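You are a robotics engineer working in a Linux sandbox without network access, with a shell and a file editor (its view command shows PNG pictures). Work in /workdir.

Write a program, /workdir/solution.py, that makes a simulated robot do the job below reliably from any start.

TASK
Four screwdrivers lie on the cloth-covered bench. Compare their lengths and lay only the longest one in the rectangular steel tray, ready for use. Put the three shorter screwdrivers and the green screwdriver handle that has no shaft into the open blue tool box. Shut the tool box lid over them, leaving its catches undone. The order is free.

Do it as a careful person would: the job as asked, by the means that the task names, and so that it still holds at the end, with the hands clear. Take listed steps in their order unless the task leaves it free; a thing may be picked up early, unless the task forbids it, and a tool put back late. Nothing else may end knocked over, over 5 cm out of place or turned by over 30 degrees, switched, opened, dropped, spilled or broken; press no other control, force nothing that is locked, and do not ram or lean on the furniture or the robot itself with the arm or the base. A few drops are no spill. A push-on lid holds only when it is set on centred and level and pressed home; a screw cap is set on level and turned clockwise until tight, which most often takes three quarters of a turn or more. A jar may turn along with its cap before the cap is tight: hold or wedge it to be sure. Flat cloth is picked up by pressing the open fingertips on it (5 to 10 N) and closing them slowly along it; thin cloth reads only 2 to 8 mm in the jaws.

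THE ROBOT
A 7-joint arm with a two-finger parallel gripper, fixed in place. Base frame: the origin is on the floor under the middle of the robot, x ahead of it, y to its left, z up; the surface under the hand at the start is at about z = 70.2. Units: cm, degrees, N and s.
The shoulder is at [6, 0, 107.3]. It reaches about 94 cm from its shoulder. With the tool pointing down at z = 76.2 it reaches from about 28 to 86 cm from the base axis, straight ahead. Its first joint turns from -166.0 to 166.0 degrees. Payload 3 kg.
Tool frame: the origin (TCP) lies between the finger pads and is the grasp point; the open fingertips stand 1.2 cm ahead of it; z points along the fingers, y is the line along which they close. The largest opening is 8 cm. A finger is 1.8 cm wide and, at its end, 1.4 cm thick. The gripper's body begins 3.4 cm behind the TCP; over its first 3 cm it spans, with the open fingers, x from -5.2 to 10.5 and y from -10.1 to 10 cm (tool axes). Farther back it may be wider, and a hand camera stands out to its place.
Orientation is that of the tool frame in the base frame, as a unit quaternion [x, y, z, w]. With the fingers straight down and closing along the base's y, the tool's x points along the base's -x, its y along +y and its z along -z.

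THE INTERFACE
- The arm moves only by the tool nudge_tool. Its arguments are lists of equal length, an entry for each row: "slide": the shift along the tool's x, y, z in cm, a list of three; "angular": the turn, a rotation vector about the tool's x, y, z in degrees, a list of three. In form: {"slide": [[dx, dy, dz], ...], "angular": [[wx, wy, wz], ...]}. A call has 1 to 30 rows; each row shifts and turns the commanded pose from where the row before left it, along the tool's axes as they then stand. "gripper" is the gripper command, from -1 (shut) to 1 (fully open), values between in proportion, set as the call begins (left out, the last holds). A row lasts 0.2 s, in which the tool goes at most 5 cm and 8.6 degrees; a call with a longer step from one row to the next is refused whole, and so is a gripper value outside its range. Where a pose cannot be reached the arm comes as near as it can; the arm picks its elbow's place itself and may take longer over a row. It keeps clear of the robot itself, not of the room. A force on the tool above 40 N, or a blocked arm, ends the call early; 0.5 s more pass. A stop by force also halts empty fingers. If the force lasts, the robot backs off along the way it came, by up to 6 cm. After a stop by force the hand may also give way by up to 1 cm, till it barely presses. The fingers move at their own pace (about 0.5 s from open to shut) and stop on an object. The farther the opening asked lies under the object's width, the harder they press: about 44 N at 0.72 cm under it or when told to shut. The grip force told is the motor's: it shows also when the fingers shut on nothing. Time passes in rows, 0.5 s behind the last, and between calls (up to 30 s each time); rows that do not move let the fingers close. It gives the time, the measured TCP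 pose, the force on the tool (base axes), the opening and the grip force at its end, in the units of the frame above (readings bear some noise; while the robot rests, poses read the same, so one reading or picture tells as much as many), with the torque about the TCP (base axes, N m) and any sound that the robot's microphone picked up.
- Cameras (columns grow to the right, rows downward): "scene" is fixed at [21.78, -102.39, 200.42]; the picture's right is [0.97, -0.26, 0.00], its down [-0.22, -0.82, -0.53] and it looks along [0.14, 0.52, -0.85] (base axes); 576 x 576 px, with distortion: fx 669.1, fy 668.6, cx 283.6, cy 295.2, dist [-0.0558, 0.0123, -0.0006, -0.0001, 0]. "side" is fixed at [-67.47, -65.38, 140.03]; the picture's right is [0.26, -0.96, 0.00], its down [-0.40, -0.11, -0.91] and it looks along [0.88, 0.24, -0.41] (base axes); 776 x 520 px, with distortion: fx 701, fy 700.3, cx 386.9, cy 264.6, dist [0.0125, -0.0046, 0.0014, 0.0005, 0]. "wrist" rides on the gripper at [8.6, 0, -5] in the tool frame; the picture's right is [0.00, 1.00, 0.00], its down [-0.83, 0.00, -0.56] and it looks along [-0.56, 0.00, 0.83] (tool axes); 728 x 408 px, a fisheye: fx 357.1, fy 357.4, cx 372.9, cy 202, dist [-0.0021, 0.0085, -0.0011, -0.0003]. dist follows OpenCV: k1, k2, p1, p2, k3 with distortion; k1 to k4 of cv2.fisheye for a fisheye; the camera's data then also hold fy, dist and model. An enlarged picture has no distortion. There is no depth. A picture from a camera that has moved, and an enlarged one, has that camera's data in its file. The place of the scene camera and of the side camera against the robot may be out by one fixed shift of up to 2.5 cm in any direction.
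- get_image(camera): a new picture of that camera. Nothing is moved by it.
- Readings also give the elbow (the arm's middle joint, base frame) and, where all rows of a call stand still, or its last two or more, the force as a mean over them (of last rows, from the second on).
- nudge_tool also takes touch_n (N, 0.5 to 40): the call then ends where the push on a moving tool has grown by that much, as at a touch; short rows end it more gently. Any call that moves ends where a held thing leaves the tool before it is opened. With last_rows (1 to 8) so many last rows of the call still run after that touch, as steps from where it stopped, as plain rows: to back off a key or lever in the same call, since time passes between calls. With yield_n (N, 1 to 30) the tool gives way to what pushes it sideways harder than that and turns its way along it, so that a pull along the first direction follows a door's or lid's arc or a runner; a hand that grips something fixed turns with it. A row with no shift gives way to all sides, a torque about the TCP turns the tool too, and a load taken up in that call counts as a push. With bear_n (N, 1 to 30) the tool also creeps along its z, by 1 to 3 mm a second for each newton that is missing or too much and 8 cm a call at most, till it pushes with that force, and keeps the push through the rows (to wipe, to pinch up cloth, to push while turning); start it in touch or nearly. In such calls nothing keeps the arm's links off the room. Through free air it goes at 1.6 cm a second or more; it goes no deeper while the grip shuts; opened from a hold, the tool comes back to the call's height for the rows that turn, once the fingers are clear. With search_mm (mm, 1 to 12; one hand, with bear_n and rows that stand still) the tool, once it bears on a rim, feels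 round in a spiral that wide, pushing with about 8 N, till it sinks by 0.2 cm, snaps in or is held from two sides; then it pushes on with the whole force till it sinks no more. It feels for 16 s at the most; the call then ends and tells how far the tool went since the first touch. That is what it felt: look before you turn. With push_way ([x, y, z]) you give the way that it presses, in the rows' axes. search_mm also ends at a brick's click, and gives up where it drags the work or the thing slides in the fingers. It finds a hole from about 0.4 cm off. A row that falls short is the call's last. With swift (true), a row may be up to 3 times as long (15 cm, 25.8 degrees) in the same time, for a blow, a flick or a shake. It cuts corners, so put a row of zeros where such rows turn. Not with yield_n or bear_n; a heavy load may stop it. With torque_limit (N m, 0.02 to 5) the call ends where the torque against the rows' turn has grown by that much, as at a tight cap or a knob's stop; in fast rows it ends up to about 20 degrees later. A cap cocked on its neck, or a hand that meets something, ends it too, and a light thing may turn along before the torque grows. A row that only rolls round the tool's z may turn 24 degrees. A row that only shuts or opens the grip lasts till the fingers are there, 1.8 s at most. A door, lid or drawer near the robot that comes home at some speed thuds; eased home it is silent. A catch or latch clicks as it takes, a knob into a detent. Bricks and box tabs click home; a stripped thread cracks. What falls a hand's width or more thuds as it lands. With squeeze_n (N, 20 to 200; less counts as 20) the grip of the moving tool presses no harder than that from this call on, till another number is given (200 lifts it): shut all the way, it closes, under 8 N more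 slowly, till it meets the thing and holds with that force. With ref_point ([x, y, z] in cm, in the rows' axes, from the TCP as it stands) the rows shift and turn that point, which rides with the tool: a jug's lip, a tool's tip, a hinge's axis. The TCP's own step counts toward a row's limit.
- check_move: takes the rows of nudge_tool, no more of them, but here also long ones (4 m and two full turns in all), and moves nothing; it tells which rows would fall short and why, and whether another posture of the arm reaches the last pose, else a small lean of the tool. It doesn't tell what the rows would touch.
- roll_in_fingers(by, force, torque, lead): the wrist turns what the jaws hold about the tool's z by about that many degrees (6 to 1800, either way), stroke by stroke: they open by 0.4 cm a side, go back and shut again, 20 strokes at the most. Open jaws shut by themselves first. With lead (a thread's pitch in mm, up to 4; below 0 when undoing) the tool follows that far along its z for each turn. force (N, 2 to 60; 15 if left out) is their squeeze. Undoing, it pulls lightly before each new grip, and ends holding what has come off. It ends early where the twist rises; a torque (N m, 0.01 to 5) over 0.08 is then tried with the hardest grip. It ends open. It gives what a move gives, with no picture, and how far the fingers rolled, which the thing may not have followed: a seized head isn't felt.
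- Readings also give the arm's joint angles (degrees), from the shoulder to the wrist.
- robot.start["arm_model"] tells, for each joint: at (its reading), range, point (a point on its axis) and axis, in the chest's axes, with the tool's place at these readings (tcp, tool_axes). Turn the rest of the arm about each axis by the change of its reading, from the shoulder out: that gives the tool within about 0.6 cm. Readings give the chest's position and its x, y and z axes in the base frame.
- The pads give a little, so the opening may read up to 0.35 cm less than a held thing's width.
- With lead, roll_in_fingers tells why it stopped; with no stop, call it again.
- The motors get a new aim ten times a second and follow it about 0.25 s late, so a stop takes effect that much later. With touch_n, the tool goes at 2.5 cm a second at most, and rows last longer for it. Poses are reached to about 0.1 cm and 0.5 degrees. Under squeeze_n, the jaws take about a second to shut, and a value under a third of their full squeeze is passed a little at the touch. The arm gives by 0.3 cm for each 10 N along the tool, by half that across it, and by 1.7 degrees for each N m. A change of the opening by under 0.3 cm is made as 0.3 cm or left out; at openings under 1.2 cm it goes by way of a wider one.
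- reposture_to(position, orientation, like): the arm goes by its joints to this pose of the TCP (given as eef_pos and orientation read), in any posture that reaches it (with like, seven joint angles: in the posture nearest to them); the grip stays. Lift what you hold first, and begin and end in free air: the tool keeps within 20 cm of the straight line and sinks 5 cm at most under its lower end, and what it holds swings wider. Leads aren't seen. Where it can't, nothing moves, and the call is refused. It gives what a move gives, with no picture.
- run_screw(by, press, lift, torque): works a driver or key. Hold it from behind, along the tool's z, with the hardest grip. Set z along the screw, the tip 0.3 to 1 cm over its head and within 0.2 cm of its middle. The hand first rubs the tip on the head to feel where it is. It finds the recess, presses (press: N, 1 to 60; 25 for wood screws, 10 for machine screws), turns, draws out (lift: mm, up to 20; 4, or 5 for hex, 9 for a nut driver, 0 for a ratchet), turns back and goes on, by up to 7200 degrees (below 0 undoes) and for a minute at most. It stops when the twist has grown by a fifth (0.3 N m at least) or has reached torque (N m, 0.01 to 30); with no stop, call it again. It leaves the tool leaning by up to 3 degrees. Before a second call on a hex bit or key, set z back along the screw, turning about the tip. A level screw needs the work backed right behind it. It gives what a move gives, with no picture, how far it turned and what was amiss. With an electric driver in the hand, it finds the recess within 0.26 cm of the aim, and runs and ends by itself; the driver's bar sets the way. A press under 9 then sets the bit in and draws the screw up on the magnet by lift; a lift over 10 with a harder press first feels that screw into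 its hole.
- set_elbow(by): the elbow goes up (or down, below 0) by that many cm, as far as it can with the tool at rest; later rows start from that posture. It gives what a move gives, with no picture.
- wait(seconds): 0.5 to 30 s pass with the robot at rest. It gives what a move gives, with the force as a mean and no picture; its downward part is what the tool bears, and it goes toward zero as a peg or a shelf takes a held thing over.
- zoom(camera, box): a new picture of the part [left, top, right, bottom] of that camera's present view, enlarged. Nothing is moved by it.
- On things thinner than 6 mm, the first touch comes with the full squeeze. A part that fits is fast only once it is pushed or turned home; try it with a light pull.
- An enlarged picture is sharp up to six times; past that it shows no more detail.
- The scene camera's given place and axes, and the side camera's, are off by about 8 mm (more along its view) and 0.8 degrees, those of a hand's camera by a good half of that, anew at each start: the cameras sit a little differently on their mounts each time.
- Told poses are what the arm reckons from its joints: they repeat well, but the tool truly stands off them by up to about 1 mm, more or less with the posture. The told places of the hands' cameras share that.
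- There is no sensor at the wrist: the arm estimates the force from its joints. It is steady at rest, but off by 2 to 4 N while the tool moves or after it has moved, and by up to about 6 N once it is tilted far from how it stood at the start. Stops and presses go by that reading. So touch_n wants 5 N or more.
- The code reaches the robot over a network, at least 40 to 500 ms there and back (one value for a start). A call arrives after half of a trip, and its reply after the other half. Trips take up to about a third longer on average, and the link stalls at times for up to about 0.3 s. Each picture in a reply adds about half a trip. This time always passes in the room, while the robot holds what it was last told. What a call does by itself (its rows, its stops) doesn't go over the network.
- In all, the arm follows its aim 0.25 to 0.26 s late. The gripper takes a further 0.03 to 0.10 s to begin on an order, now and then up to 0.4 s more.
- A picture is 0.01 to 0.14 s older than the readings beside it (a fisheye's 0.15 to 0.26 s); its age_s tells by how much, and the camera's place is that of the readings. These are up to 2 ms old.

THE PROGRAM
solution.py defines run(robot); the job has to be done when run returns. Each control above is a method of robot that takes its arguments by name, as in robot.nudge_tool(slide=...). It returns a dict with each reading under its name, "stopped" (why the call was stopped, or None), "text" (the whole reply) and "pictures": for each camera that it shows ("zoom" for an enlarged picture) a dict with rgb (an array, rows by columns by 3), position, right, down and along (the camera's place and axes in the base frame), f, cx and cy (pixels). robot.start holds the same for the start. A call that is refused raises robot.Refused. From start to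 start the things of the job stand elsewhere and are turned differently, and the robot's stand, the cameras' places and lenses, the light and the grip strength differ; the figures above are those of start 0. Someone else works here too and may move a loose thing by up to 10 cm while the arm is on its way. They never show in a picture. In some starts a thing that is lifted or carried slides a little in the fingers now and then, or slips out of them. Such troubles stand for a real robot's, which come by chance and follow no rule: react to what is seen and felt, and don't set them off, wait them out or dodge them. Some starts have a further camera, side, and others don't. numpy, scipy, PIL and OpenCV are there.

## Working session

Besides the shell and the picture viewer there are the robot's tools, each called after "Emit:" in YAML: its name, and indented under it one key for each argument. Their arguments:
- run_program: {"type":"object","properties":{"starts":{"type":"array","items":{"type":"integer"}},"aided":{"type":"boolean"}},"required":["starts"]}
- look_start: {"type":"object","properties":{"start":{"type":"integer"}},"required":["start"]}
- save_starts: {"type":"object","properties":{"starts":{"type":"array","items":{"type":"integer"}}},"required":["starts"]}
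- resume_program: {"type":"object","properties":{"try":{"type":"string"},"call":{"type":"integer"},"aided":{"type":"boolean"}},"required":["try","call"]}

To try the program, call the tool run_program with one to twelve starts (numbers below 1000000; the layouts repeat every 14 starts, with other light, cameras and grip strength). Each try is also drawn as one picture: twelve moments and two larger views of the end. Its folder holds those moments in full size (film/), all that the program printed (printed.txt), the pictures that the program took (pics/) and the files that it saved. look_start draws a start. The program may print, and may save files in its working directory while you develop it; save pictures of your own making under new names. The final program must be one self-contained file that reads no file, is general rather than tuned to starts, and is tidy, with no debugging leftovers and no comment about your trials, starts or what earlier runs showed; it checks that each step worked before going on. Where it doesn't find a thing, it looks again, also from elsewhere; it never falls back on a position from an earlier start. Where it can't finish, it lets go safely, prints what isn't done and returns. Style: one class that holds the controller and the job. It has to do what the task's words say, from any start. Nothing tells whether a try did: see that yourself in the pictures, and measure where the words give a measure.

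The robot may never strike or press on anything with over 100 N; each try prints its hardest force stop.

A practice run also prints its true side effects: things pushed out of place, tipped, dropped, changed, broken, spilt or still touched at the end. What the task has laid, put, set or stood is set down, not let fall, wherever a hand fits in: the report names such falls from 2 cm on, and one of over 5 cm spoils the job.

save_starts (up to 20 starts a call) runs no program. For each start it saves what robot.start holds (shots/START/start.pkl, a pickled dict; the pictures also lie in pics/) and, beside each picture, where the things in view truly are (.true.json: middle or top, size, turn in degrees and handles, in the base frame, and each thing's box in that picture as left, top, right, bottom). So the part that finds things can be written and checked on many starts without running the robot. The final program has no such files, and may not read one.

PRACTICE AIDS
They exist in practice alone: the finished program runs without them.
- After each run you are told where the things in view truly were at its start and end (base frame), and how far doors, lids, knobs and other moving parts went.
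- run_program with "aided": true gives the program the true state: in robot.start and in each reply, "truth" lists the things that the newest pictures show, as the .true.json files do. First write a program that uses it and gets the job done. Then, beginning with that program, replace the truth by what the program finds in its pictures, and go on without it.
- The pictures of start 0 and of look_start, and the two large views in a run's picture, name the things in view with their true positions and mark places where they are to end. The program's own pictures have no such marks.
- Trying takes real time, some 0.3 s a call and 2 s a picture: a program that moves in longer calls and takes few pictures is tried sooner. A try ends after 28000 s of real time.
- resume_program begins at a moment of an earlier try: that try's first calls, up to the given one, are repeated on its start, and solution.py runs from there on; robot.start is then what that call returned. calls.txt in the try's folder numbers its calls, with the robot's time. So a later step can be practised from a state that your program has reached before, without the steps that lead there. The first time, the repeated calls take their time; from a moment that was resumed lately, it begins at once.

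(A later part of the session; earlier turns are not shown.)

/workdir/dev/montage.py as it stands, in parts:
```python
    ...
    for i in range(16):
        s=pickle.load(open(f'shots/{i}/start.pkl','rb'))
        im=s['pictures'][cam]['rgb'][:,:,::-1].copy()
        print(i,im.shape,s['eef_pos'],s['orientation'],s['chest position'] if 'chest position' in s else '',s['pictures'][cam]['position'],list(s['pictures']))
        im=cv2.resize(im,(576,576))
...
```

```bash
cd /workdir; cat > dev/montage2.py <<'E'
import pickle, numpy as np, cv2
def g(i,cam):
    s=pickle.load(open(f'shots/{i}/start.pkl','rb'))
    im=s['pictures'][cam]['rgb'][:,:,::-1].copy()
    cv2.putText(im,str(i),(5,25),0,1,(0,255,255),2)
    return im
a=np.hstack([g(12,'scene'),g(13,'scene')])
b=np.hstack([g(9,'side'),cv2.resize(g(9,'wrist'),(376,211)).repeat(1,0)[:211].tolist() and np.vstack([cv2.resize(g(9,'wrist'),(376,211)),np.zeros((309,376,3),np.uint8)])])
cv2.imwrite('dev/m2.png',np.vstack([a,b]))
ims=[g(i,'wrist') for i in [1,2,3,8,9,12]]
cv2.imwrite('dev/m3.png',np.vstack([np.hstack(ims[k:k+2]) for k in (0,2,4)]))
for i in range(20):
    s=pickle.load(open(f'shots/{i}/start.pkl','rb'))
    w=s['pictures']['wrist'];sc=s['pictures']['scene']
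    print(i,w['rgb'].shape,w['f'],w['cx'],w['cy'],w['model'],sc['f'],sc['model'],s['joint angles'],s['pictures']['side']['position'])
E
python3 dev/montage2.py
```

```text
0 (408, 728, 3) 357.1 372.9 202.0 fisheye 669.1 radial [-18.2, -32.3, -2.5, 137.1, -1.4, 75.1, -20.0] [-67.47 -65.38 140.03]
1 (408, 728, 3) 357.1 372.9 202.0 fisheye 725.4 radial [-7.2, -34.0, -1.5, 138.5, -0.8, 75.5, -8.2] [  -2.74 -103.36  129.67]
2 (408, 728, 3) 357.1 372.9 202.0 fisheye 506.9 radial [-29.8, -35.6, -8.3, 140.8, -5.0, 74.7, -35.1] [ 16.68  65.69 125.35]
3 (408, 728, 3) 357.1 372.9 202.0 fisheye 514.5 radial [-55.3, -24.5, -2.2, 122.9, -1.3, 81.9, -56.8] [ -58.92 -154.68  131.54]
4 (408, 728, 3) 357.1 372.9 202.0 fisheye 714.0 radial [-5.2, -44.0, -4.8, 139.4, -3.3, 84.6, -8.4] [ -74.72 -142.07  153.58]
5 (408, 728, 3) 357.1 372.9 202.0 fisheye 512.6 radial [15.9, -32.5, 2.0, 139.6, 1.1, 72.9, 17.2] [  34.8  -104.72  124.33]
6 (408, 728, 3) 357.1 372.9 202.0 fisheye 530.5 radial [10.1, -27.7, 2.7, 127.4, 1.2, 80.3, 12.3] [ 44.21  68.78 129.77]
7 (408, 728, 3) 357.1 372.9 202.0 fisheye 688.0 radial [38.8, -30.6, 1.8, 138.1, 1.0, 72.5, 40.0] [ -5.53 -83.31 131.04]
8 (408, 728, 3) 357.1 372.9 202.0 fisheye 455.4 radial [-10.5, -44.8, -14.2, 144.8, -10.1, 79.4, -18.7] [  9.64 -95.1  130.02]
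9 (408, 728, 3) 357.1 372.9 202.0 fisheye 511.0 radial [0.1, -24.0, -1.1, 125.3, -0.5, 78.7, -0.8] [  -7.47 -173.5   147.  ]
10 (408, 728, 3) 357.1 372.9 202.0 fisheye 435.4 radial [0.0, -44.7, -6.5, 137.8, -4.5, 86.7, -4.3] [-63.76 -86.78 124.88]
11 (408, 728, 3) 357.1 372.9 202.0 fisheye 513.8 radial [-30.6, -30.7, -6.9, 136.9, -3.7, 73.8, -35.5] [-39.41 -65.14 107.7 ]
12 (408, 728, 3) 357.1 372.9 202.0 fisheye 454.2 radial [-58.3, -34.8, -2.5, 138.0, -1.4, 76.8, -59.9] [  45.7  -123.44  133.28]
13 (408, 728, 3) 357.1 372.9 202.0 fisheye 729.8 radial [-56.4, -27.2, -2.2, 131.5, -1.0, 75.8, -58.1] [-65.84 -79.78 133.49]
14 (408, 728, 3) 357.1 372.9 202.0 fisheye 489.9 radial [20.7, -44.0, -3.7, 150.0, -2.7, 74.0, 18.7] [ -23.48 -126.88  139.2 ]
15 (408, 728, 3) 357.1 372.9 202.0 fisheye 499.2 radial [14.5, -32.1, 4.0, 127.6, 2.1, 84.4, 17.6] [ 33.13  62.01 119.2 ]
16 (408, 728, 3) 357.1 372.9 202.0 fisheye 672.5 radial [-67.8, -12.5, -2.0, 121.3, -0.4, 71.2, -69.5] [ -10.93 -141.85  124.85]
17 (408, 728, 3) 357.1 372.9 202.0 fisheye 503.1 radial [10.3, -24.2, 1.1, 129.2, 0.5, 75.0, 11.1] [ 29.66  67.67 107.28]
18 (408, 728, 3) 357.1 372.9 202.0 fisheye 508.7 radial [-28.1, -30.9, -18.1, 133.9, -9.4, 76.0, -41.5] [-35.39 -80.59 119.51]
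19 (408, 728, 3) 357.1 372.9 202.0 fisheye 699.1 radial [-4.8, -38.8, -2.3, 144.9, -1.5, 73.9, -6.2] [-55.12 -84.4  112.22]
```

View /workdir/dev/m2.png

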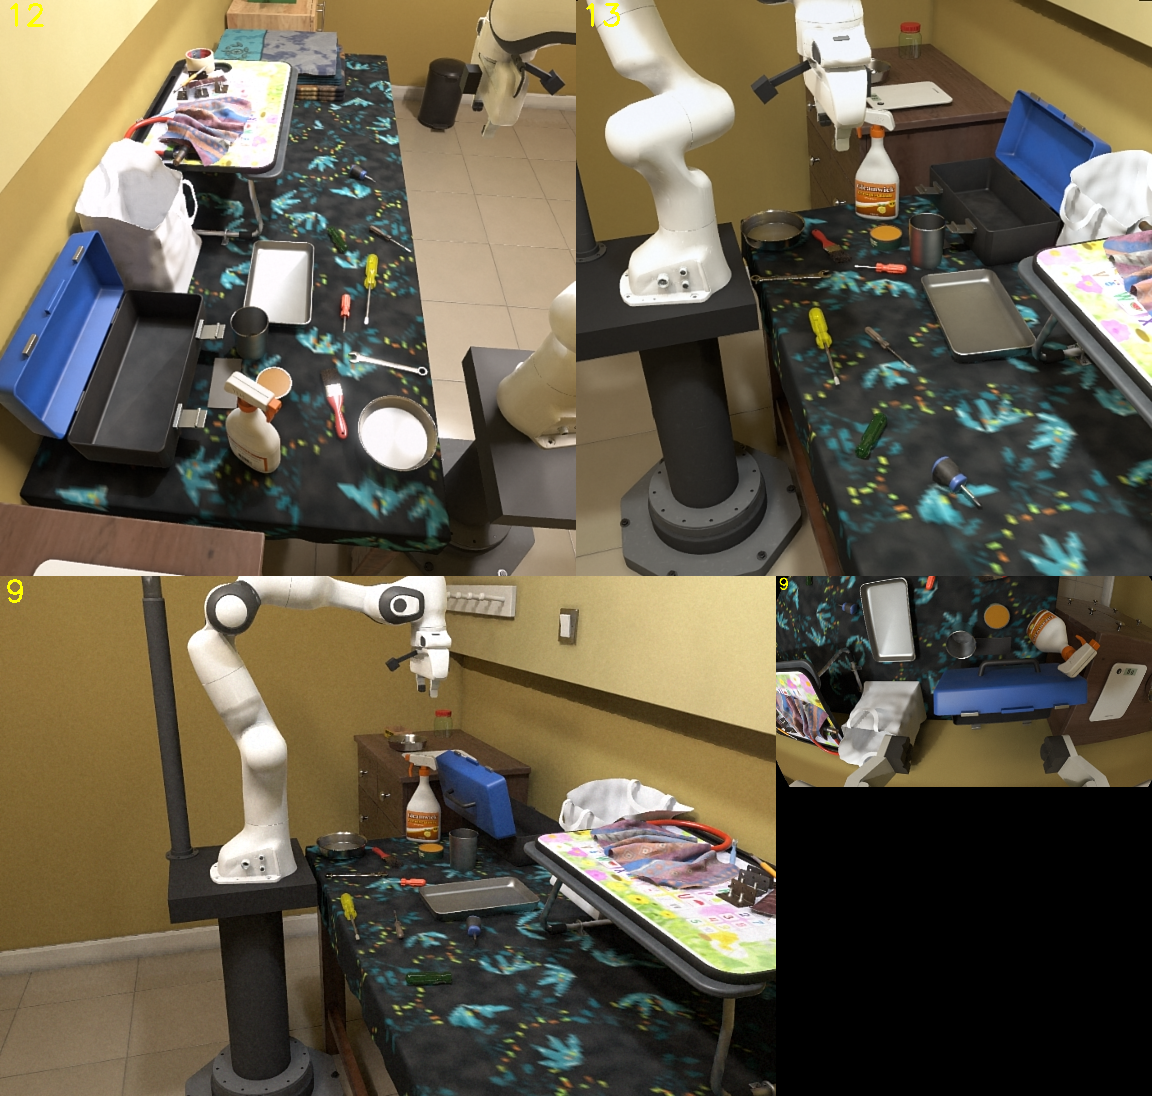

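View /workdir/dev/m3.png

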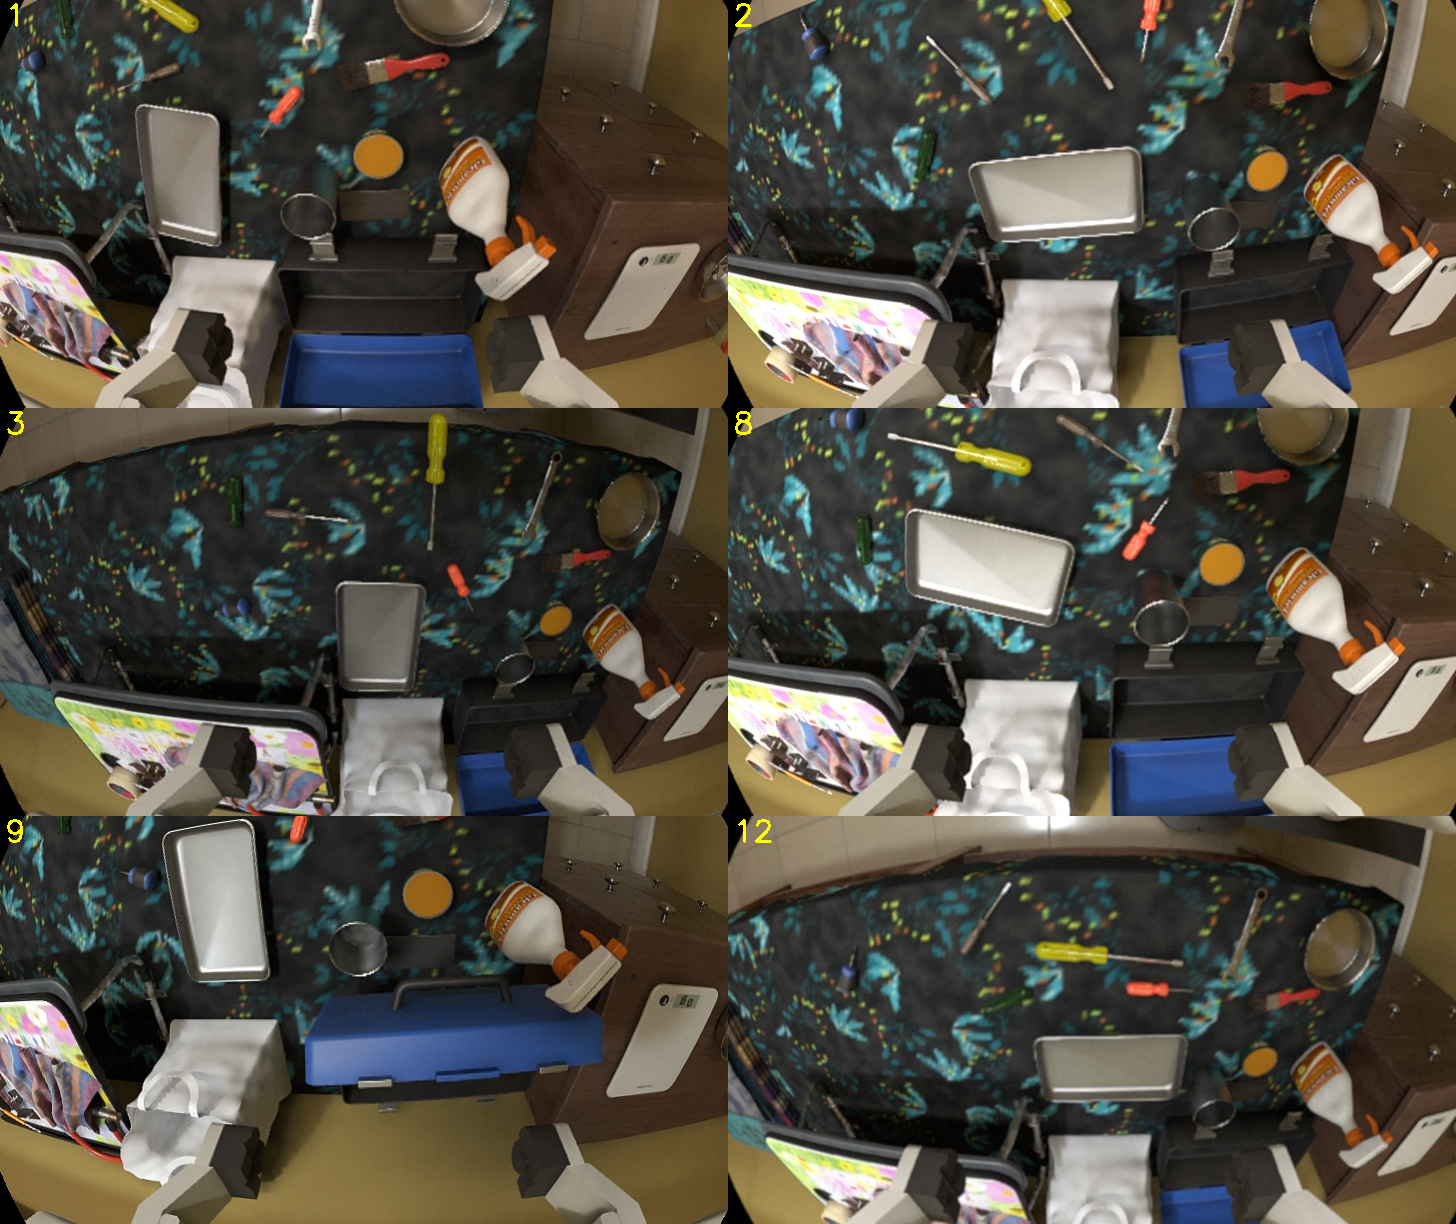

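```bash
cd /workdir; cat > dev/base.py <<'E'
import time, pickle
import numpy as np, cv2
from scipy.spatial.transform import Rotation as Rot

def unit(v):
    v=np.asarray(v,float); return v/np.linalg.norm(v)
def down(yaw=0., tilt=0.):
    """tool frame; camera side (tool +x) toward azimuth yaw+180; tilt>0 swings the fingers toward azimuth yaw"""
    R0=np.array([[-1,0,0],[0,1,0],[0,0,-1.]])
    return Rot.from_euler('z',yaw,degrees=True).as_matrix()@Rot.from_euler('y',-tilt,degrees=True).as_matrix()@R0
def project(cam,P):
    P=np.asarray(P,float)-cam['position']
    x,y,z=P@cam['right'],P@cam['down'],P@cam['along']
    fy=cam.get('fy',cam['f']); d=cam.get('dist',None)
    if cam.get('model')=='fisheye':
        r=np.hypot(x,y)+1e-12; t=np.arctan2(r,z); t2=t*t
        s=t*(1+t2*(d[0]+t2*(d[1]+t2*(d[2]+t2*d[3]))))/r
        a,b=x*s,y*s
    else:
        a,b=x/z,y/z
        if d is not None:
            r2=a*a+b*b; k=1+r2*(d[0]+r2*(d[1]+r2*d[4]))
            a,b=a*k+2*d[2]*a*b+d[3]*(r2+2*a*a),b*k+d[2]*(r2+2*b*b)+2*d[3]*a*b
    return np.stack([cam['cx']+cam['f']*a,cam['cy']+fy*b],-1)
class X:
    def __init__(s,robot):
        s.r=robot; s.last=robot.start; s.log=[]
    @property
    def p(s): return np.array(s.last['eef_pos'],float)
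    @property
    def R(s): return Rot.from_quat(s.last['orientation']).as_matrix()
    def note(s,tag,r):
        s.last=r if 'eef_pos' in r else s.last
        print(tag,{k:r.get(k) for k in ['t','eef_pos','orientation','force','gripper_width','joint angles','stopped']},list(r.get('pictures',{})))
        return r
    def rows(s,way,step=4.,ang=7.):
        p,R=s.p,s.R; sl=[];an=[]
        for p1,R1 in way:
            p1=np.array(p1,float)
            rv=Rot.from_matrix(R.T@R1).as_rotvec()
            n=int(max(1,np.ceil(np.linalg.norm(p1-p)/step),np.ceil(np.degrees(np.linalg.norm(rv))/ang)))
            d=(p1-p)/n
            for i in range(n):
                sl.append((R.T@d).tolist()); an.append(np.degrees(rv/n).tolist())
                R=R@Rot.from_rotvec(rv/n).as_matrix()
            p=p1
        return sl,an
    def go(s,p,R=None,step=4.,ang=7.,**kw):
        return s.path([(p,s.R if R is None else R)],step,ang,**kw)
    def path(s,way,step=4.,ang=7.,**kw):
        sl,an=s.rows(way,step,ang)
        for i in range(0,len(sl),30):
            r=s.note('go',s.r.nudge_tool(slide=sl[i:i+30],angular=an[i:i+30],**kw))
            if r['stopped']: print(r['text']); break
        return r
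    def pic(s,cam='wrist',tag=''):
        r=s.r.get_image(camera=cam); c=r['pictures'][cam]
        s.log.append(dict(tag=tag,cam=cam,pic=c,p=s.p,R=s.R,q=s.last['joint angles'],truth=r.get('truth'))); return c
    def zoom(s,cam,box,tag=''):
        r=s.r.zoom(camera=cam,box=[int(b) for b in box]); c=r['pictures']['zoom']
        s.log.append(dict(tag=tag,cam=cam+'_zoom',pic=c,p=s.p,R=s.R,q=s.last['joint angles'],truth=r.get('truth'))); return c
    def zoom_at(s,cam,P,half,tag=''):
        c=s.r.start['pictures'][cam]; u=project(c,P); h=half*c['f']/np.linalg.norm(np.array(P)-c['position'])
        H,W=c['rgb'].shape[:2]
        return s.zoom(cam,[max(0,u[0]-h),max(0,u[1]-h),min(W,u[0]+h),min(H,u[1]+h)],tag)
    def save(s): pickle.dump(s.log,open('log.pkl','wb'))
def thing(r,name):
    for t in r['truth']:
        if t['name']==name: return t
E
cat > dev/e1.py <<'E'
def run(robot):
    x=X(robot)
    print(type(robot.start['truth']), str(robot.start['truth'])[:300])
    t=time.time()
    r=x.go([42,-30,100],down(0))
    print(r['text']); print(r.keys(), time.time()-t)
    r=robot.get_image(camera='wrist'); print(r['text'],r.keys(), time.time()-t)
    for yaw in (0,-75,-165):
        x.go([42,-30,100],down(yaw))
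        x.zoom_at('side',x.p+[0,0,10],17,'hand%d'%yaw)
        x.pic()
    c=x.zoom_at('scene',[88,1,85],24,'box'); print({k:v for k,v in c.items() if k!='rgb'},c['rgb'].shape)
    x.go([42,-30,110],down(-180))
    x.go([66,-3,108],down(-180,30))
    x.pic()
    x.go([66,-3,108],down(-180,0))
    x.pic()
    x.go([66,-3,108],down(-180,-30))
    x.pic()
    r=robot.check_move(slide=[[0,0,40]],angular=[[0,0,0]]); print(r)
    x.save()
E
cat dev/base.py dev/e1.py > solution.py
```

```text
(no output)
```

Emit:
run_program:
  starts: [0]
  aided: true

```text
start 0: the program ran to its end; ended at 17 s after 20 calls; force stops 0; side effects: none; picture: runs/002_start0/film.png
truly, at the start (base frame, cm): large screwdriver middle [29.1, -29.9, 71.5], turned -89.0 degrees; tool tray top [61.0, -30.1, 70.6], turned -88.0 degrees; thin screwdriver middle [43.9, -55.8, 70.9], turned 155.0 degrees; toolbox top [84.0, 1.4, 70.6], turned -90.0 degrees; short screwdriver middle [39.6, -18.2, 71.1], turned 43.0 degrees; stubby screwdriver middle [39.9, -70.4, 71.8], turned 115.0 degrees; screwdriver handle middle [29.9, -61.0, 71.3], turned -30.0 degrees; tool box lid middle [97.7, 1.4, 88.8], turned to 92.6 degrees (shut 0.0, open 105.0); spray bottle trigger middle [56.8, 16.2, 92.7], turned to -0.0 degrees (shut 0.0, open 20.0)
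truly, at the end (base frame, cm): large screwdriver middle [29.1, -29.9, 71.5], turned -89.0 degrees; tool tray top [61.0, -30.1, 70.6], turned -88.0 degrees; thin screwdriver middle [43.9, -55.8, 70.9], turned 155.0 degrees; toolbox top [84.0, 1.4, 70.6], turned -90.0 degrees; short screwdriver middle [39.6, -18.2, 71.1], turned 43.0 degrees; stubby screwdriver middle [39.9, -70.4, 71.8], turned 115.0 degrees; screwdriver handle middle [29.9, -61.0, 71.3], turned -30.0 degrees; tool box lid middle [97.7, 1.4, 88.8], turned to 92.6 degrees (shut 0.0, open 105.0); spray bottle trigger middle [56.8, 16.2, 92.7], turned to -0.0 degrees (shut 0.0, open 20.0); tool box right catch middle [72.5, -8.6, 76.7], turned to 80.0 degrees (shut 0.0, open 80.0); steel tumbler middle [64.0, -9.6, 75.2], turned -90.0 degrees; spray bottle middle [60.0, 14.4, 83.7], turned -30.0 degrees; grease tin middle [58.0, 0.4, 71.6], turned -80.0 degrees; tool box left catch middle [72.5, 11.4, 76.7], turned to 80.0 degrees (shut 0.0, open 80.0); steel plate middle [68.5, -0.1, 70.4], turned -87.0 degrees; grease brush middle [45.0, 2.4, 70.8], turned -78.0 degrees
truly, parts that move: tool box lid turns from 0 (shut) to 105 (open) degrees: 92.6 at the start, 92.6 to 92.6 on the way, 92.6 at the end; spray bottle trigger turns from 0 (shut) to 20 (open) degrees: -0 at the start, -0 to -0 on the way, -0 at the end; tool box right catch turns from 0 (shut) to 80 (open) degrees: 80 at the start, 80 to 80 on the way, 80 at the end; tool box left catch turns from 0 (shut) to 80 (open) degrees: 80 at the start, 80 to 80 on the way, 80 at the end
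 of the arm reaches the last pose)', 'truth': [{'name': 'large screwdriver', 'centre': [29.1, -29.9, 71.5], 'size': [22.7, 2.9, 2.5], 'yaw': -89.0, 'tilt': 0, 'foot_top_z': [70.2, 72.7]}, {'name': 'tool tray', 'top': [61.0, -30.1, 70.6], 'size': [25.2, 14.2], 'yaw': -88.0}, {'name': 'thin screwdriver', 'centre': [43.9, -55.8, 70.9], 'size': [14.0, 1.6, 1.4], 'yaw': 155.0, 'tilt': 0, 'foot_top_z': [70.2, 71.5]}, {'name': 'toolbox', 'top': [84.0, 1.4, 70.6], 'size': [34.6, 16.4], 'yaw': -90.0}, {'name': 'short screwdriver', 'centre': [39.6, -18.2, 71.1], 'size': [11.4, 2.1, 1.8], 'yaw': 43.0, 'tilt': 0, 'foot_top_z': [70.2, 72.0]}, {'name': 'stubby screwdriver', 'centre': [39.9, -70.4, 71.8], 'size': [9.5, 3.6, 3.3], 'yaw': 115.0, 'tilt': 0, 'foot_top_z': [70.2, 73.5], 'handles': [[41.0, -72.8, 71.8]]}, {'name': 'screwdriver handle', 'centre': [29.9, -61.0, 71.3], 'size': [9.2, 2.5, 2.1], 'yaw': -30.0, 'tilt': 0, 'foot_top_z': [70.2, 72.3]}, {'name': 'tool box lid', 'centre': [97.7, 1.4, 88.8], 'handles': [[94.5, 1.4, 98.3]], 'moves': 'turns', 'axis': [0.0, 1.0, 0.0], 'pivot': [93.1, 1.4, 79.6], 'now': 92.6, 'shut_open': [0.0, 105.0]}, {'name': 'spray bottle trigger', 'centre': [56.8, 16.2, 92.7], 'handles': [[56.2, 16.6, 92.2]], 'moves': 'turns', 'axis': [-0.5, -0.87, 0.0], 'pivot': [57.2, 16.0, 95.0], 'now': -0.0, 'shut_open': [0.0, 20.0]}, {'name': 'tool box right catch', 'centre': [72.5, -8.6, 76.7], 'handles': [[70.0, -8.6, 76.9]], 'moves': 'turns', 'axis': [0.0, -1.0, 0.0], 'pivot': [74.7, -8.6, 77.1], 'now': 80.0, 'shut_open': [0.0, 80.0]}, {'name': 'steel tumbler', 'centre': [64.0, -9.6, 75.2], 'size': [8.0, 7.8, 10.0], 'yaw': -90.0, 'tilt': 0, 'foot_top_z': [70.2, 80.2]}, {'name': 'spray bottle', 'centre': [60.0, 14.4, 83.7], 'size': [11.1, 5.8, 27.0], 'yaw': -30.0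, 'tilt': 0, 'foot_top_z': [70.2, 97.2]}, {'name': 'grease tin', 'centre': [58.0, 0.4, 71.6], 'size': [7.4, 7.4, 2.9], 'yaw': -80.0, 'tilt': 0, 'foot_top_z': [70.2, 73.1]}, {'name': 'tool box left catch', 'centre': [72.5, 11.4, 76.7], 'handles': [[70.0, 11.4, 76.9]], 'moves': 'turns', 'axis': [0.0, -1.0, 0.0], 'pivot': [74.7, 11.4, 77.1], 'now': 80.0, 'shut_open': [0.0, 80.0]}, {'name': 'steel plate', 'centre': [68.5, -0.1, 70.4], 'size': [12.0, 6.0, 0.4], 'yaw': -87.0, 'tilt': 0, 'foot_top_z': [70.2, 70.6]}, {'name': 'grease brush', 'centre': [45.0, 2.4, 70.8], 'size': [15.4, 3.6, 1.2], 'yaw': -78.0, 'tilt': 0, 'foot_top_z': [70.2, 71.4], 'handles': [[44.1, 6.8, 70.7]]}], 'pictures': {}}
```

```bash
cd /workdir; ls runs/002_start0 runs/002_start0/pics; cut -c1-330 runs/002_start0/printed.txt; cat runs/002_start0/calls.txt | cut -c1-200 | head -30
cat > dev/sheet.py <<'E'
import sys,pickle,cv2,numpy as np
def sheet(ims,out,cols=3,w=560):
    ims=[cv2.resize(i,(w,int(i.shape[0]*w/i.shape[1])),interpolation=cv2.INTER_AREA if i.shape[1]>w else cv2.INTER_CUBIC) for i in ims]
    rows=[]
    for k in range(0,len(ims),cols):
        g=ims[k:k+cols]; h=max(i.shape[0] for i in g)
        g=[np.pad(i,((0,h-i.shape[0]),(0,0),(0,0))) for i in g]
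        g+= [np.zeros_like(g[0])]*(cols-len(g))
        rows.append(np.hstack(g))
    cv2.imwrite(out,np.vstack(rows))
if __name__=='__main__':
    L=pickle.load(open(sys.argv[1]+'/log.pkl','rb'))
    idx=eval(sys.argv[2]) if len(sys.argv)>2 else range(len(L))
    ims=[]
    for i in idx:
        im=L[i]['pic']['rgb'][:,:,::-1].copy(); cv2.putText(im,f"{i} {L[i]['tag']}",(5,22),0,.7,(0,255,255),2); ims.append(im)
    sheet(ims,'dev/s.png',int(sys.argv[3]) if len(sys.argv)>3 else 3,int(sys.argv[4]) if len(sys.argv)>4 else 560)
E
python3 dev/sheet.py runs/002_start0 "[0,2,4,6,7,8]"
```

```text
runs/002_start0:
calls.txt
film
film.png
log.pkl
pics
printed.txt
solution.py

runs/002_start0/pics:
000_scene.json
000_scene.png
000_side.json
000_side.png
000_wrist.json
000_wrist.png
002_wrist.json
002_wrist.png
004_zoom.json
004_zoom.png
005_wrist.json
005_wrist.png
008_zoom.json
008_zoom.png
009_wrist.json
009_wrist.png
011_zoom.json
011_zoom.png
012_wrist.json
012_wrist.png
013_zoom.json
013_zoom.png
017_wrist.json
017_wrist.png
019_wrist.json
019_wrist.png
022_wrist.json
022_wrist.png
<class 'list'> [{'name': 'large screwdriver', 'centre': [29.1, -29.9, 71.5], 'size': [22.7, 2.9, 2.5], 'yaw': -89.0, 'tilt': 0, 'foot_top_z': [70.2, 72.7]}, {'name': 'tool tray', 'top': [61.0, -30.1, 70.6], 'size': [25.2, 14.2], 'yaw': -88.0}, {'name': 'thin screwdriver', 'centre': [43.9, -55.8, 70.9], 'size': [14
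go {'t': 1.8, 'eef_pos': [42.0, -30.04, 100.05], 'orientation': [-0.001, 1.0, 0.001, 0.0], 'force': [0.8, 0.5, 1.5], 'gripper_width': 7.99, 'joint angles': [-23.3, -8.4, -16.4, 139.1, -3.0, 49.1, -37.7], 'stopped': None} []
t: 1.8
eef_pos: [42.0, -30.04, 100.05]
orientation: [-0.001, 1.0, 0.001, 0.0]
force: [0.8, 0.5, 1.5]
wrist_torque: [0.11, 0.13, 0.06]
gripper_width: 7.99
grip_force: 0.1
joint angles: [-23.3, -8.4, -16.4, 139.1, -3.0, 49.1, -37.7]
elbow: [7.99, -3.4, 139.7]
joints allow a turn about the tool's z of: [160.0, -170.0]
chest position: [0.01, -0.0, 107.31]
chest axes: [[1.0, 0.0, 0.0], [0.0, 1.0, 0.0], [0.0, 0.0, 1.0]]
dict_keys(['stopped', 'text', 't', 'eef_pos', 'orientation', 'force', 'wrist_torque', 'gripper_width', 'grip_force', 'joint angles', 'elbow', "joints allow a turn about the tool's z of", 'chest position', 'chest axes', 'truth', 'pictures']) 1.5786869525909424
taken dict_keys(['stopped', 'text', 'taken', 'truth', 'pictures']) 3.41800594329834
go {'t': 2.7, 'eef_pos': [41.99, -30.0, 99.98], 'orientation': [0.0, 1.0, -0.001, 0.001], 'force': [2.0, 0.0, 1.9], 'gripper_width': 7.99, 'joint angles': [-23.3, -8.5, -16.4, 139.3, -3.2, 48.8, -37.5], 'stopped': None} []
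go {'t': 5.8, 'eef_pos': [42.0, -29.98, 99.96], 'orientation': [0.612, 0.791, -0.001, -0.003], 'force': [0.6, 0.5, 0.7], 'gripper_width': 7.99, 'joint angles': [-28.4, -8.1, -11.3, 139.0, -2.3, 49.2, 37.3], 'stopped': None} []
go {'t': 9.6, 'eef_pos': [42.0, -30.01, 99.93], 'orientation': [0.991, 0.135, 0.002, -0.001], 'force': [0.8, 1.0, 1.5], 'gripper_width': 7.99, 'joint angles': [-78.8, -10.3, 38.6, 139.2, 8.8, 49.2, 118.1], 'stopped': None} []
{'position': array([  21.78, -102.39,  200.42]), 'right': array([ 0.9657, -0.2595,  0.    ]), 'down': array([-0.2195, -0.8167, -0.5337]), 'along': array([ 0.1385,  0.5154, -0.8457]), 'f': 1978.8, 'cx': -172.8, 'cy': 754.2, 'age_s': 0.069} (576, 576, 3)
go {'t': 11.2, 'eef_pos': [41.97, -29.97, 110.0], 'orientation': [1.0, -0.002, 0.0, 0.002], 'force': [1.3, 0.6, 1.4], 'gripper_width': 7.99, 'joint angles': [-105.7, -30.8, 58.0, 129.4, 27.3, 70.2, 118.6], 'stopped': None} []
go {'t': 14.2, 'eef_pos': [60.13, -9.26, 108.51], 'orientation': [0.98, 0.005, -0.201, 0.003], 'force': [0.3, 1.3, 0.6], 'gripper_width': 7.99, 'joint angles': [-142.8, -98.6, 51.9, 87.0, 77.3, 141.2, 118.6], 'stopped': None} []
go {'t': 15.9, 'eef_pos': [60.17, -9.1, 108.43], 'orientation': [0.98, 0.005, -0.197, 0.004], 'force': [1.9, 0.8, 1.9], 'gripper_width': 7.99, 'joint angles': [-142.4, -98.8, 52.0, 87.7, 77.6, 140.9, 118.9], 'stopped': None} []
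go {'t': 16.8, 'eef_pos': [60.17, -9.1, 108.44], 'orientation': [0.98, 0.005, -0.197, 0.004], 'force': [1.8, 0.9, 1.9], 'gripper_width': 7.99, 'joint angles': [-142.4, -98.8, 52.0, 87.7, 77.6, 140.9, 118.9], 'stopped': None} []
{'stopped': None, 'text': 'would fall short: row 1 (row 1: joint 2, 7 at its end (1 is at the shoulder); short by 3.0 cm and 1.0 degrees; another posture of the arm reaches the last pose)', 'would fall short': 'row 1 (row 1: joint 2, 7 at its end (1 is at the shoulder); short by 3.0 cm and 1.0 degrees; another posture of the arm
1 1.8 s nudge_tool
2 1.9 s get_image
3 2.7 s nudge_tool
4 2.8 s zoom
5 3.0 s get_image
6 5.8 s nudge_tool
7 5.9 s zoom
8 6.1 s get_image
9 9.6 s nudge_tool
10 9.7 s zoom
11 9.8 s get_image
12 10.0 s zoom
13 11.2 s nudge_tool
14 14.2 s nudge_tool
15 14.3 s get_image
16 15.9 s nudge_tool
17 15.9 s get_image
18 16.8 s nudge_tool
19 16.9 s get_image
20 17.0 s check_move
```

View /workdir/dev/s.png

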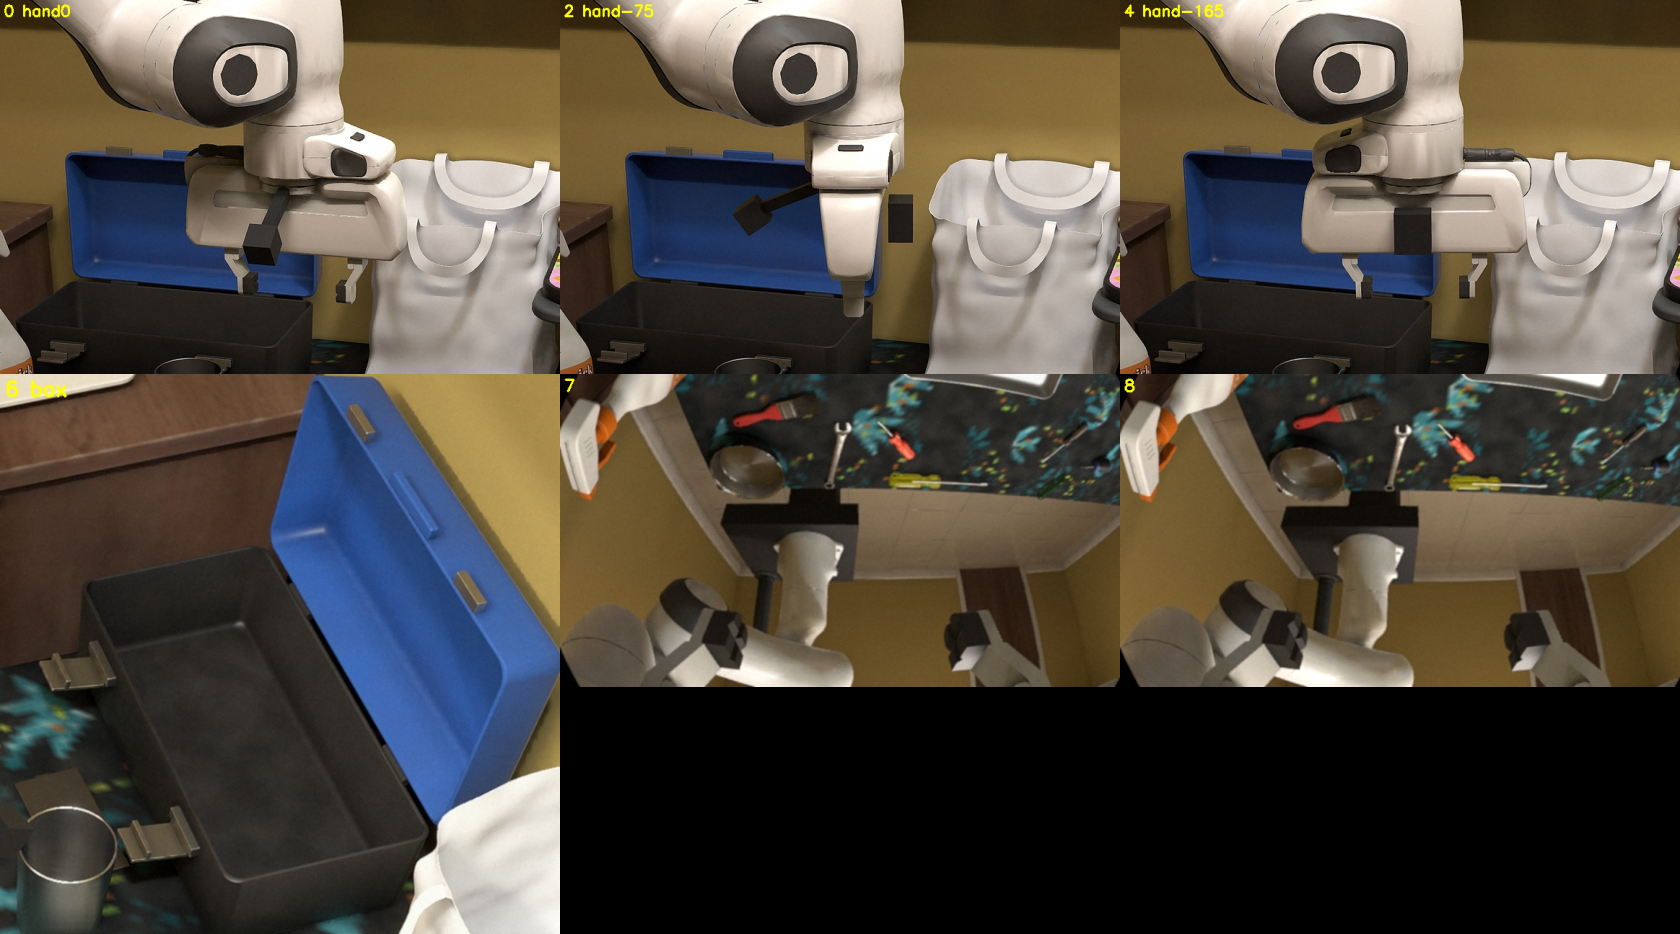

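```bash
cd /workdir; cat >> dev/base.py <<'E'
def rotm(axis,ang):
    K=np.array([[0,-axis[2],axis[1]],[axis[2],0,-axis[0]],[-axis[1],axis[0],0]])
    s,c=np.sin(ang)[...,None,None],np.cos(ang)[...,None,None]
    return np.eye(3)+s*K+(1-c)*(K@K)
class Kin:
    def __init__(s,start):
        m=start['arm_model']; C=np.array(start['chest axes']).T; c=np.array(start['chest position'])
        s.at=np.array(m['at']); s.lo,s.hi=np.array(m['range']).T
        s.pt=np.array(m['point'])@C.T+c; s.ax=np.array([unit(a) for a in m['axis']])@C.T
        s.tcp=C@m['tcp']+c; s.R0=Rot.from_matrix(C@np.array(m['tool_axes']).T).as_matrix()
    def fk(s,q):
        q=np.atleast_2d(q); n=len(q); R=np.tile(np.eye(3),(n,1,1)); t=np.zeros((n,3)); P=[];A=[];F=[]
        for j in range(7):
            P.append(R@s.pt[j]+t); A.append(R@s.ax[j])
            R=R@rotm(s.ax[j],np.radians(q[:,j]-s.at[j])); t=P[-1]-R@s.pt[j]
        return R@s.tcp+t,R@s.R0,np.stack(P,1),np.stack(A,1)
    def ik(s,p,R,q3=0.,seed=None,it=60):
        p=np.array(p,float); az=np.degrees(np.arctan2(p[1],p[0]-6))
        yaw=np.degrees(np.arctan2(-R[0,1],R[1,1])); j7=(az-yaw+215)%360-215
        q=np.array([az,25,q3,100,0,55,j7]) if seed is None else np.array(seed,float)
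        q[2]=q3
        for i in range(it):
            p0,R0,P,A=s.fk(q); e=np.r_[p-p0[0],20*Rot.from_matrix(R@R0[0].T).as_rotvec()]
            J=np.vstack([np.cross(A[0],p0[0]-P[0]).T,20*A[0].T]); J[:,2]=0
            dq=np.degrees(J.T@np.linalg.solve(J@J.T+1.0*np.eye(6),e)); dq*=min(1,15/np.abs(dq).max())
            q=np.clip(q+dq,s.lo+1,s.hi-1)
        return q,np.linalg.norm(e)
def jump(x,p,R,q3=0.):
    q,e=Kin(x.r.start).ik(p,R,q3); print('ik',q.round(1),round(e,2))
    try: return x.note('jump',x.r.reposture_to(position=[float(v) for v in p],orientation=Rot.from_matrix(R).as_quat().tolist(),like=q.tolist()))
    except x.r.Refused as ex: print('refused',ex)
E
cat > dev/e2.py <<'E'
def run(robot):
    x=X(robot)
    c=robot.start['pictures']['side']
    P=np.array([42,-30,112.]); v=unit(P+[0,0,6]-c['position']); r=unit(np.cross(v,[0,0,1])); d=np.cross(v,r)
    jump(x,P,np.array([v*-1,np.cross(d,-v),d]).T); x.zoom_at('side',x.p-6*d,16,'front')
    jump(x,P,np.array([r,np.cross(d,r),d]).T); x.zoom_at('side',x.p-6*d,16,'profile')
    x.go(x.p,x.R,gripper=-1);x.go(x.p,x.R); x.pic(tag='shut')
    jump(x,P,np.array([v*-1,np.cross(d,-v),d]).T); x.zoom_at('side',x.p-2*d,8,'front')
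    x.go(x.p,x.R,gripper=1)
    for p,yaw,t in [([45,-10,112],0,-15),([45,-40,112],-30,-15),([45,-60,108],-50,-15),([40,-20,100],0,-30),([36,-55,100],-50,-30),([36,-55,100],40,-30),
                    ([60,-5,108],0,0),([70,-5,108],0,10),([78,0,104],0,0),([66,-12,106],30,10),([66,14,108],-30,10),([60,0,112],0,50),([50,-30,108],0,30),([50,-30,108],-50,10),([50,0,110],50,10)]:
        jump(x,p,down(yaw,t)); x.pic(tag=str((p,yaw,t)))
    jump(x,[42,-30,105],down(0))
    for n in ['large screwdriver','short screwdriver','thin screwdriver','stubby screwdriver','screwdriver handle']:
        t=thing(robot.start,n); yaw=(t['yaw']+90+45)%180-45-90*0
        az=np.degrees(np.arctan2(t['centre'][1],t['centre'][0]-6)); yaw=(yaw-az+90)%180-90+az
        R=down(yaw,-20); p=np.array(t['centre'])-(R@[8.6,0,-5])-24*(R@[-.56,0,.83])
        jump(x,p,R); x.pic(tag=n); x.zoom('wrist',[364-180,204-100,364+180,204+100],n)
    x.save()
E
cat dev/base.py dev/e2.py > solution.py
```

```text
(no output)
```

Emit:
run_program:
  starts: [0]
  aided: true

```text
start 0: the program ran to its end; ended at 65 s after 56 calls; force stops 0; side effects: none; picture: runs/003_start0/film.png
truly, at the start (base frame, cm): large screwdriver middle [29.1, -29.9, 71.5], turned -89.0 degrees; tool tray top [61.0, -30.1, 70.6], turned -88.0 degrees; thin screwdriver middle [43.9, -55.8, 70.9], turned 155.0 degrees; toolbox top [84.0, 1.4, 70.6], turned -90.0 degrees; short screwdriver middle [39.6, -18.2, 71.1], turned 43.0 degrees; stubby screwdriver middle [39.9, -70.4, 71.8], turned 115.0 degrees; screwdriver handle middle [29.9, -61.0, 71.3], turned -30.0 degrees; tool box lid middle [97.7, 1.4, 88.8], turned to 92.6 degrees (shut 0.0, open 105.0); spray bottle trigger middle [56.8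, 16.2, 92.7], turned to -0.0 degrees (shut 0.0, open 20.0)
truly, at the end (base frame, cm): large screwdriver middle [29.1, -29.9, 71.5], turned -89.0 degrees; tool tray top [61.0, -30.1, 70.6], turned -88.0 degrees; thin screwdriver middle [43.9, -55.8, 70.9], turned 155.0 degrees; toolbox top [84.0, 1.4, 70.6], turned -90.0 degrees; short screwdriver middle [39.6, -18.2, 71.1], turned 43.0 degrees; stubby screwdriver middle [39.9, -70.4, 71.8], turned 115.0 degrees; screwdriver handle middle [29.9, -61.0, 71.3], turned -30.0 degrees; tool box lid middle [97.7, 1.4, 88.8], turned to 92.6 degrees (shut 0.0, open 105.0)
truly, parts that move: tool box lid turns from 0 (shut) to 105 (open) degrees: 92.6 at the start, 92.6 to 92.6 on the way, 92.6 at the end; spray bottle trigger turns from 0 (shut) to 20 (open) degrees: -0 at the start, -0 to -0 on the way, -0 at the end; tool box right catch turns from 0 (shut) to 80 (open) degrees: 80 at the start, 80 to 80 on the way, 80 at the end; tool box left catch turns from 0 (shut) to 80 (open) degrees: 80 at the start, 80 to 80 on the way, 80 at the end; kitchen scale tare button slides from 0 (shut) to 2 (open) mm: -0 at the start, -0 to -0 on the way, -0 at the end; bulb switch rocker turns from -7 (shut) to 7 (open) degrees: 7 at the start, 7 to 7 on the way, 7 at the end
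-11.9   0.  138.3  33.   33.2 -61.3] 0.0
jump {'t': 43.0, 'eef_pos': [49.99, -30.01, 108.0], 'orientation': [0.0, 0.965, 0.001, 0.261], 'force': [0.1, 0.7, 2.5], 'gripper_width': 7.99, 'joint angles': [-37.9, -11.9, 1.2, 138.3, 34.0, 33.3, -62.1], 'stopped': None} []
ik [-33.6  -7.6   0.  128.8  -3.7  49.3  18.6] 0.0
jump {'t': 45.9, 'eef_pos': [49.96, -29.98, 108.03], 'orientation': [0.42, 0.903, -0.037, 0.082], 'force': [0.9, 0.5, 0.7], 'gripper_width': 7.99, 'joint angles': [-38.3, -7.8, 4.5, 129.0, -2.9, 49.0, 17.9], 'stopped': None} []
ik [ -2.7 -23.3   0.  140.3   9.4  57.3 -57.4] 0.0
jump {'t': 48.6, 'eef_pos': [49.99, 0.03, 109.96], 'orientation': [-0.42, 0.903, 0.037, 0.08], 'force': [0.5, 1.5, 1.6], 'gripper_width': 7.99, 'joint angles': [-2.5, -23.4, -0.1, 140.4, 9.4, 57.2, -57.3], 'stopped': None} []
ik [-39.8 -12.1   0.  135.5  -0.   56.6 -39.8] 0.0
jump {'t': 50.7, 'eef_pos': [41.97, -30.04, 105.02], 'orientation': [0.001, 1.0, 0.001, -0.001], 'force': [0.1, 1.5, 1.2], 'gripper_width': 7.99, 'joint angles': [-39.2, -12.1, -0.7, 135.4, -0.2, 56.8, -39.7], 'stopped': None} []
ik [-47.1   0.9   0.  150.  -21.2  44.7 -30.9] 0.0
jump {'t': 52.0, 'eef_pos': [29.64, -29.86, 87.14], 'orientation': [-0.007, 0.985, 0.0, -0.175], 'force': [0.9, 0.4, 2.0], 'gripper_width': 7.99, 'joint angles': [-43.4, 1.1, -3.6, 149.9, -21.0, 44.9, -30.9], 'stopped': None} []
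ik [-30.6   4.5   0.  145.1   7.3  49.8  10.8] 0.0
jump {'t': 54.1, 'eef_pos': [39.98, -18.58, 86.77], 'orientation': [0.391, 0.904, 0.069, -0.158], 'force': [1.1, 2.0, 1.9], 'gripper_width': 7.99, 'joint angles': [-34.3, 4.5, 3.7, 145.2, 6.9, 49.6, 10.9], 'stopped': None} []
ik [-60.2  43.    0.   84.1  17.8  65.7  45.6] 0.0
jump {'t': 56.9, 'eef_pos': [43.66, -56.33, 86.53], 'orientation': [0.831, 0.529, 0.147, -0.094], 'force': [0.9, 1.5, 1.7], 'gripper_width': 7.99, 'joint angles': [-59.0, 43.2, -1.6, 84.0, 19.0, 66.1, 45.1], 'stopped': None} []
ik [-59.5  60.    0.   54.3 -21.4  69.1 -76.2] 0.0
jump {'t': 60.9, 'eef_pos': [40.32, -70.19, 87.46], 'orientation': [-0.213, 0.961, -0.038, -0.17], 'force': [0.2, 1.1, 1.7], 'gripper_width': 7.99, 'joint angles': [-59.8, 60.0, 0.3, 54.4, -21.6, 69.0, -76.2], 'stopped': None} []
ik [-72.7  40.5   0.   87.6  15.9  66.6  39.1] 0.0
jump {'t': 64.7, 'eef_pos': [29.66, -61.44, 87.01], 'orientation': [0.853, 0.492, 0.15, -0.088], 'force': [1.3, 1.5, 1.2], 'gripper_width': 7.99, 'joint angles': [-71.3, 40.5, -1.6, 87.5, 16.9, 66.9, 38.6], 'stopped': None} []
```

```bash
cd /workdir; grep -n -i -E "refused|stopped': '" runs/003_start0/printed.txt | cut -c1-250; python3 dev/sheet.py runs/003_start0 "[0,1,3,2]" 2 776; cp dev/s.png dev/s1.png; python3 dev/sheet.py runs/003_start0 "range(4,19)" 3 600; cp dev/s.png dev/s2.png;  python3 dev/sheet.py runs/003_start0 "range(19,29)" 4 450
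```

```text
(no output)
```

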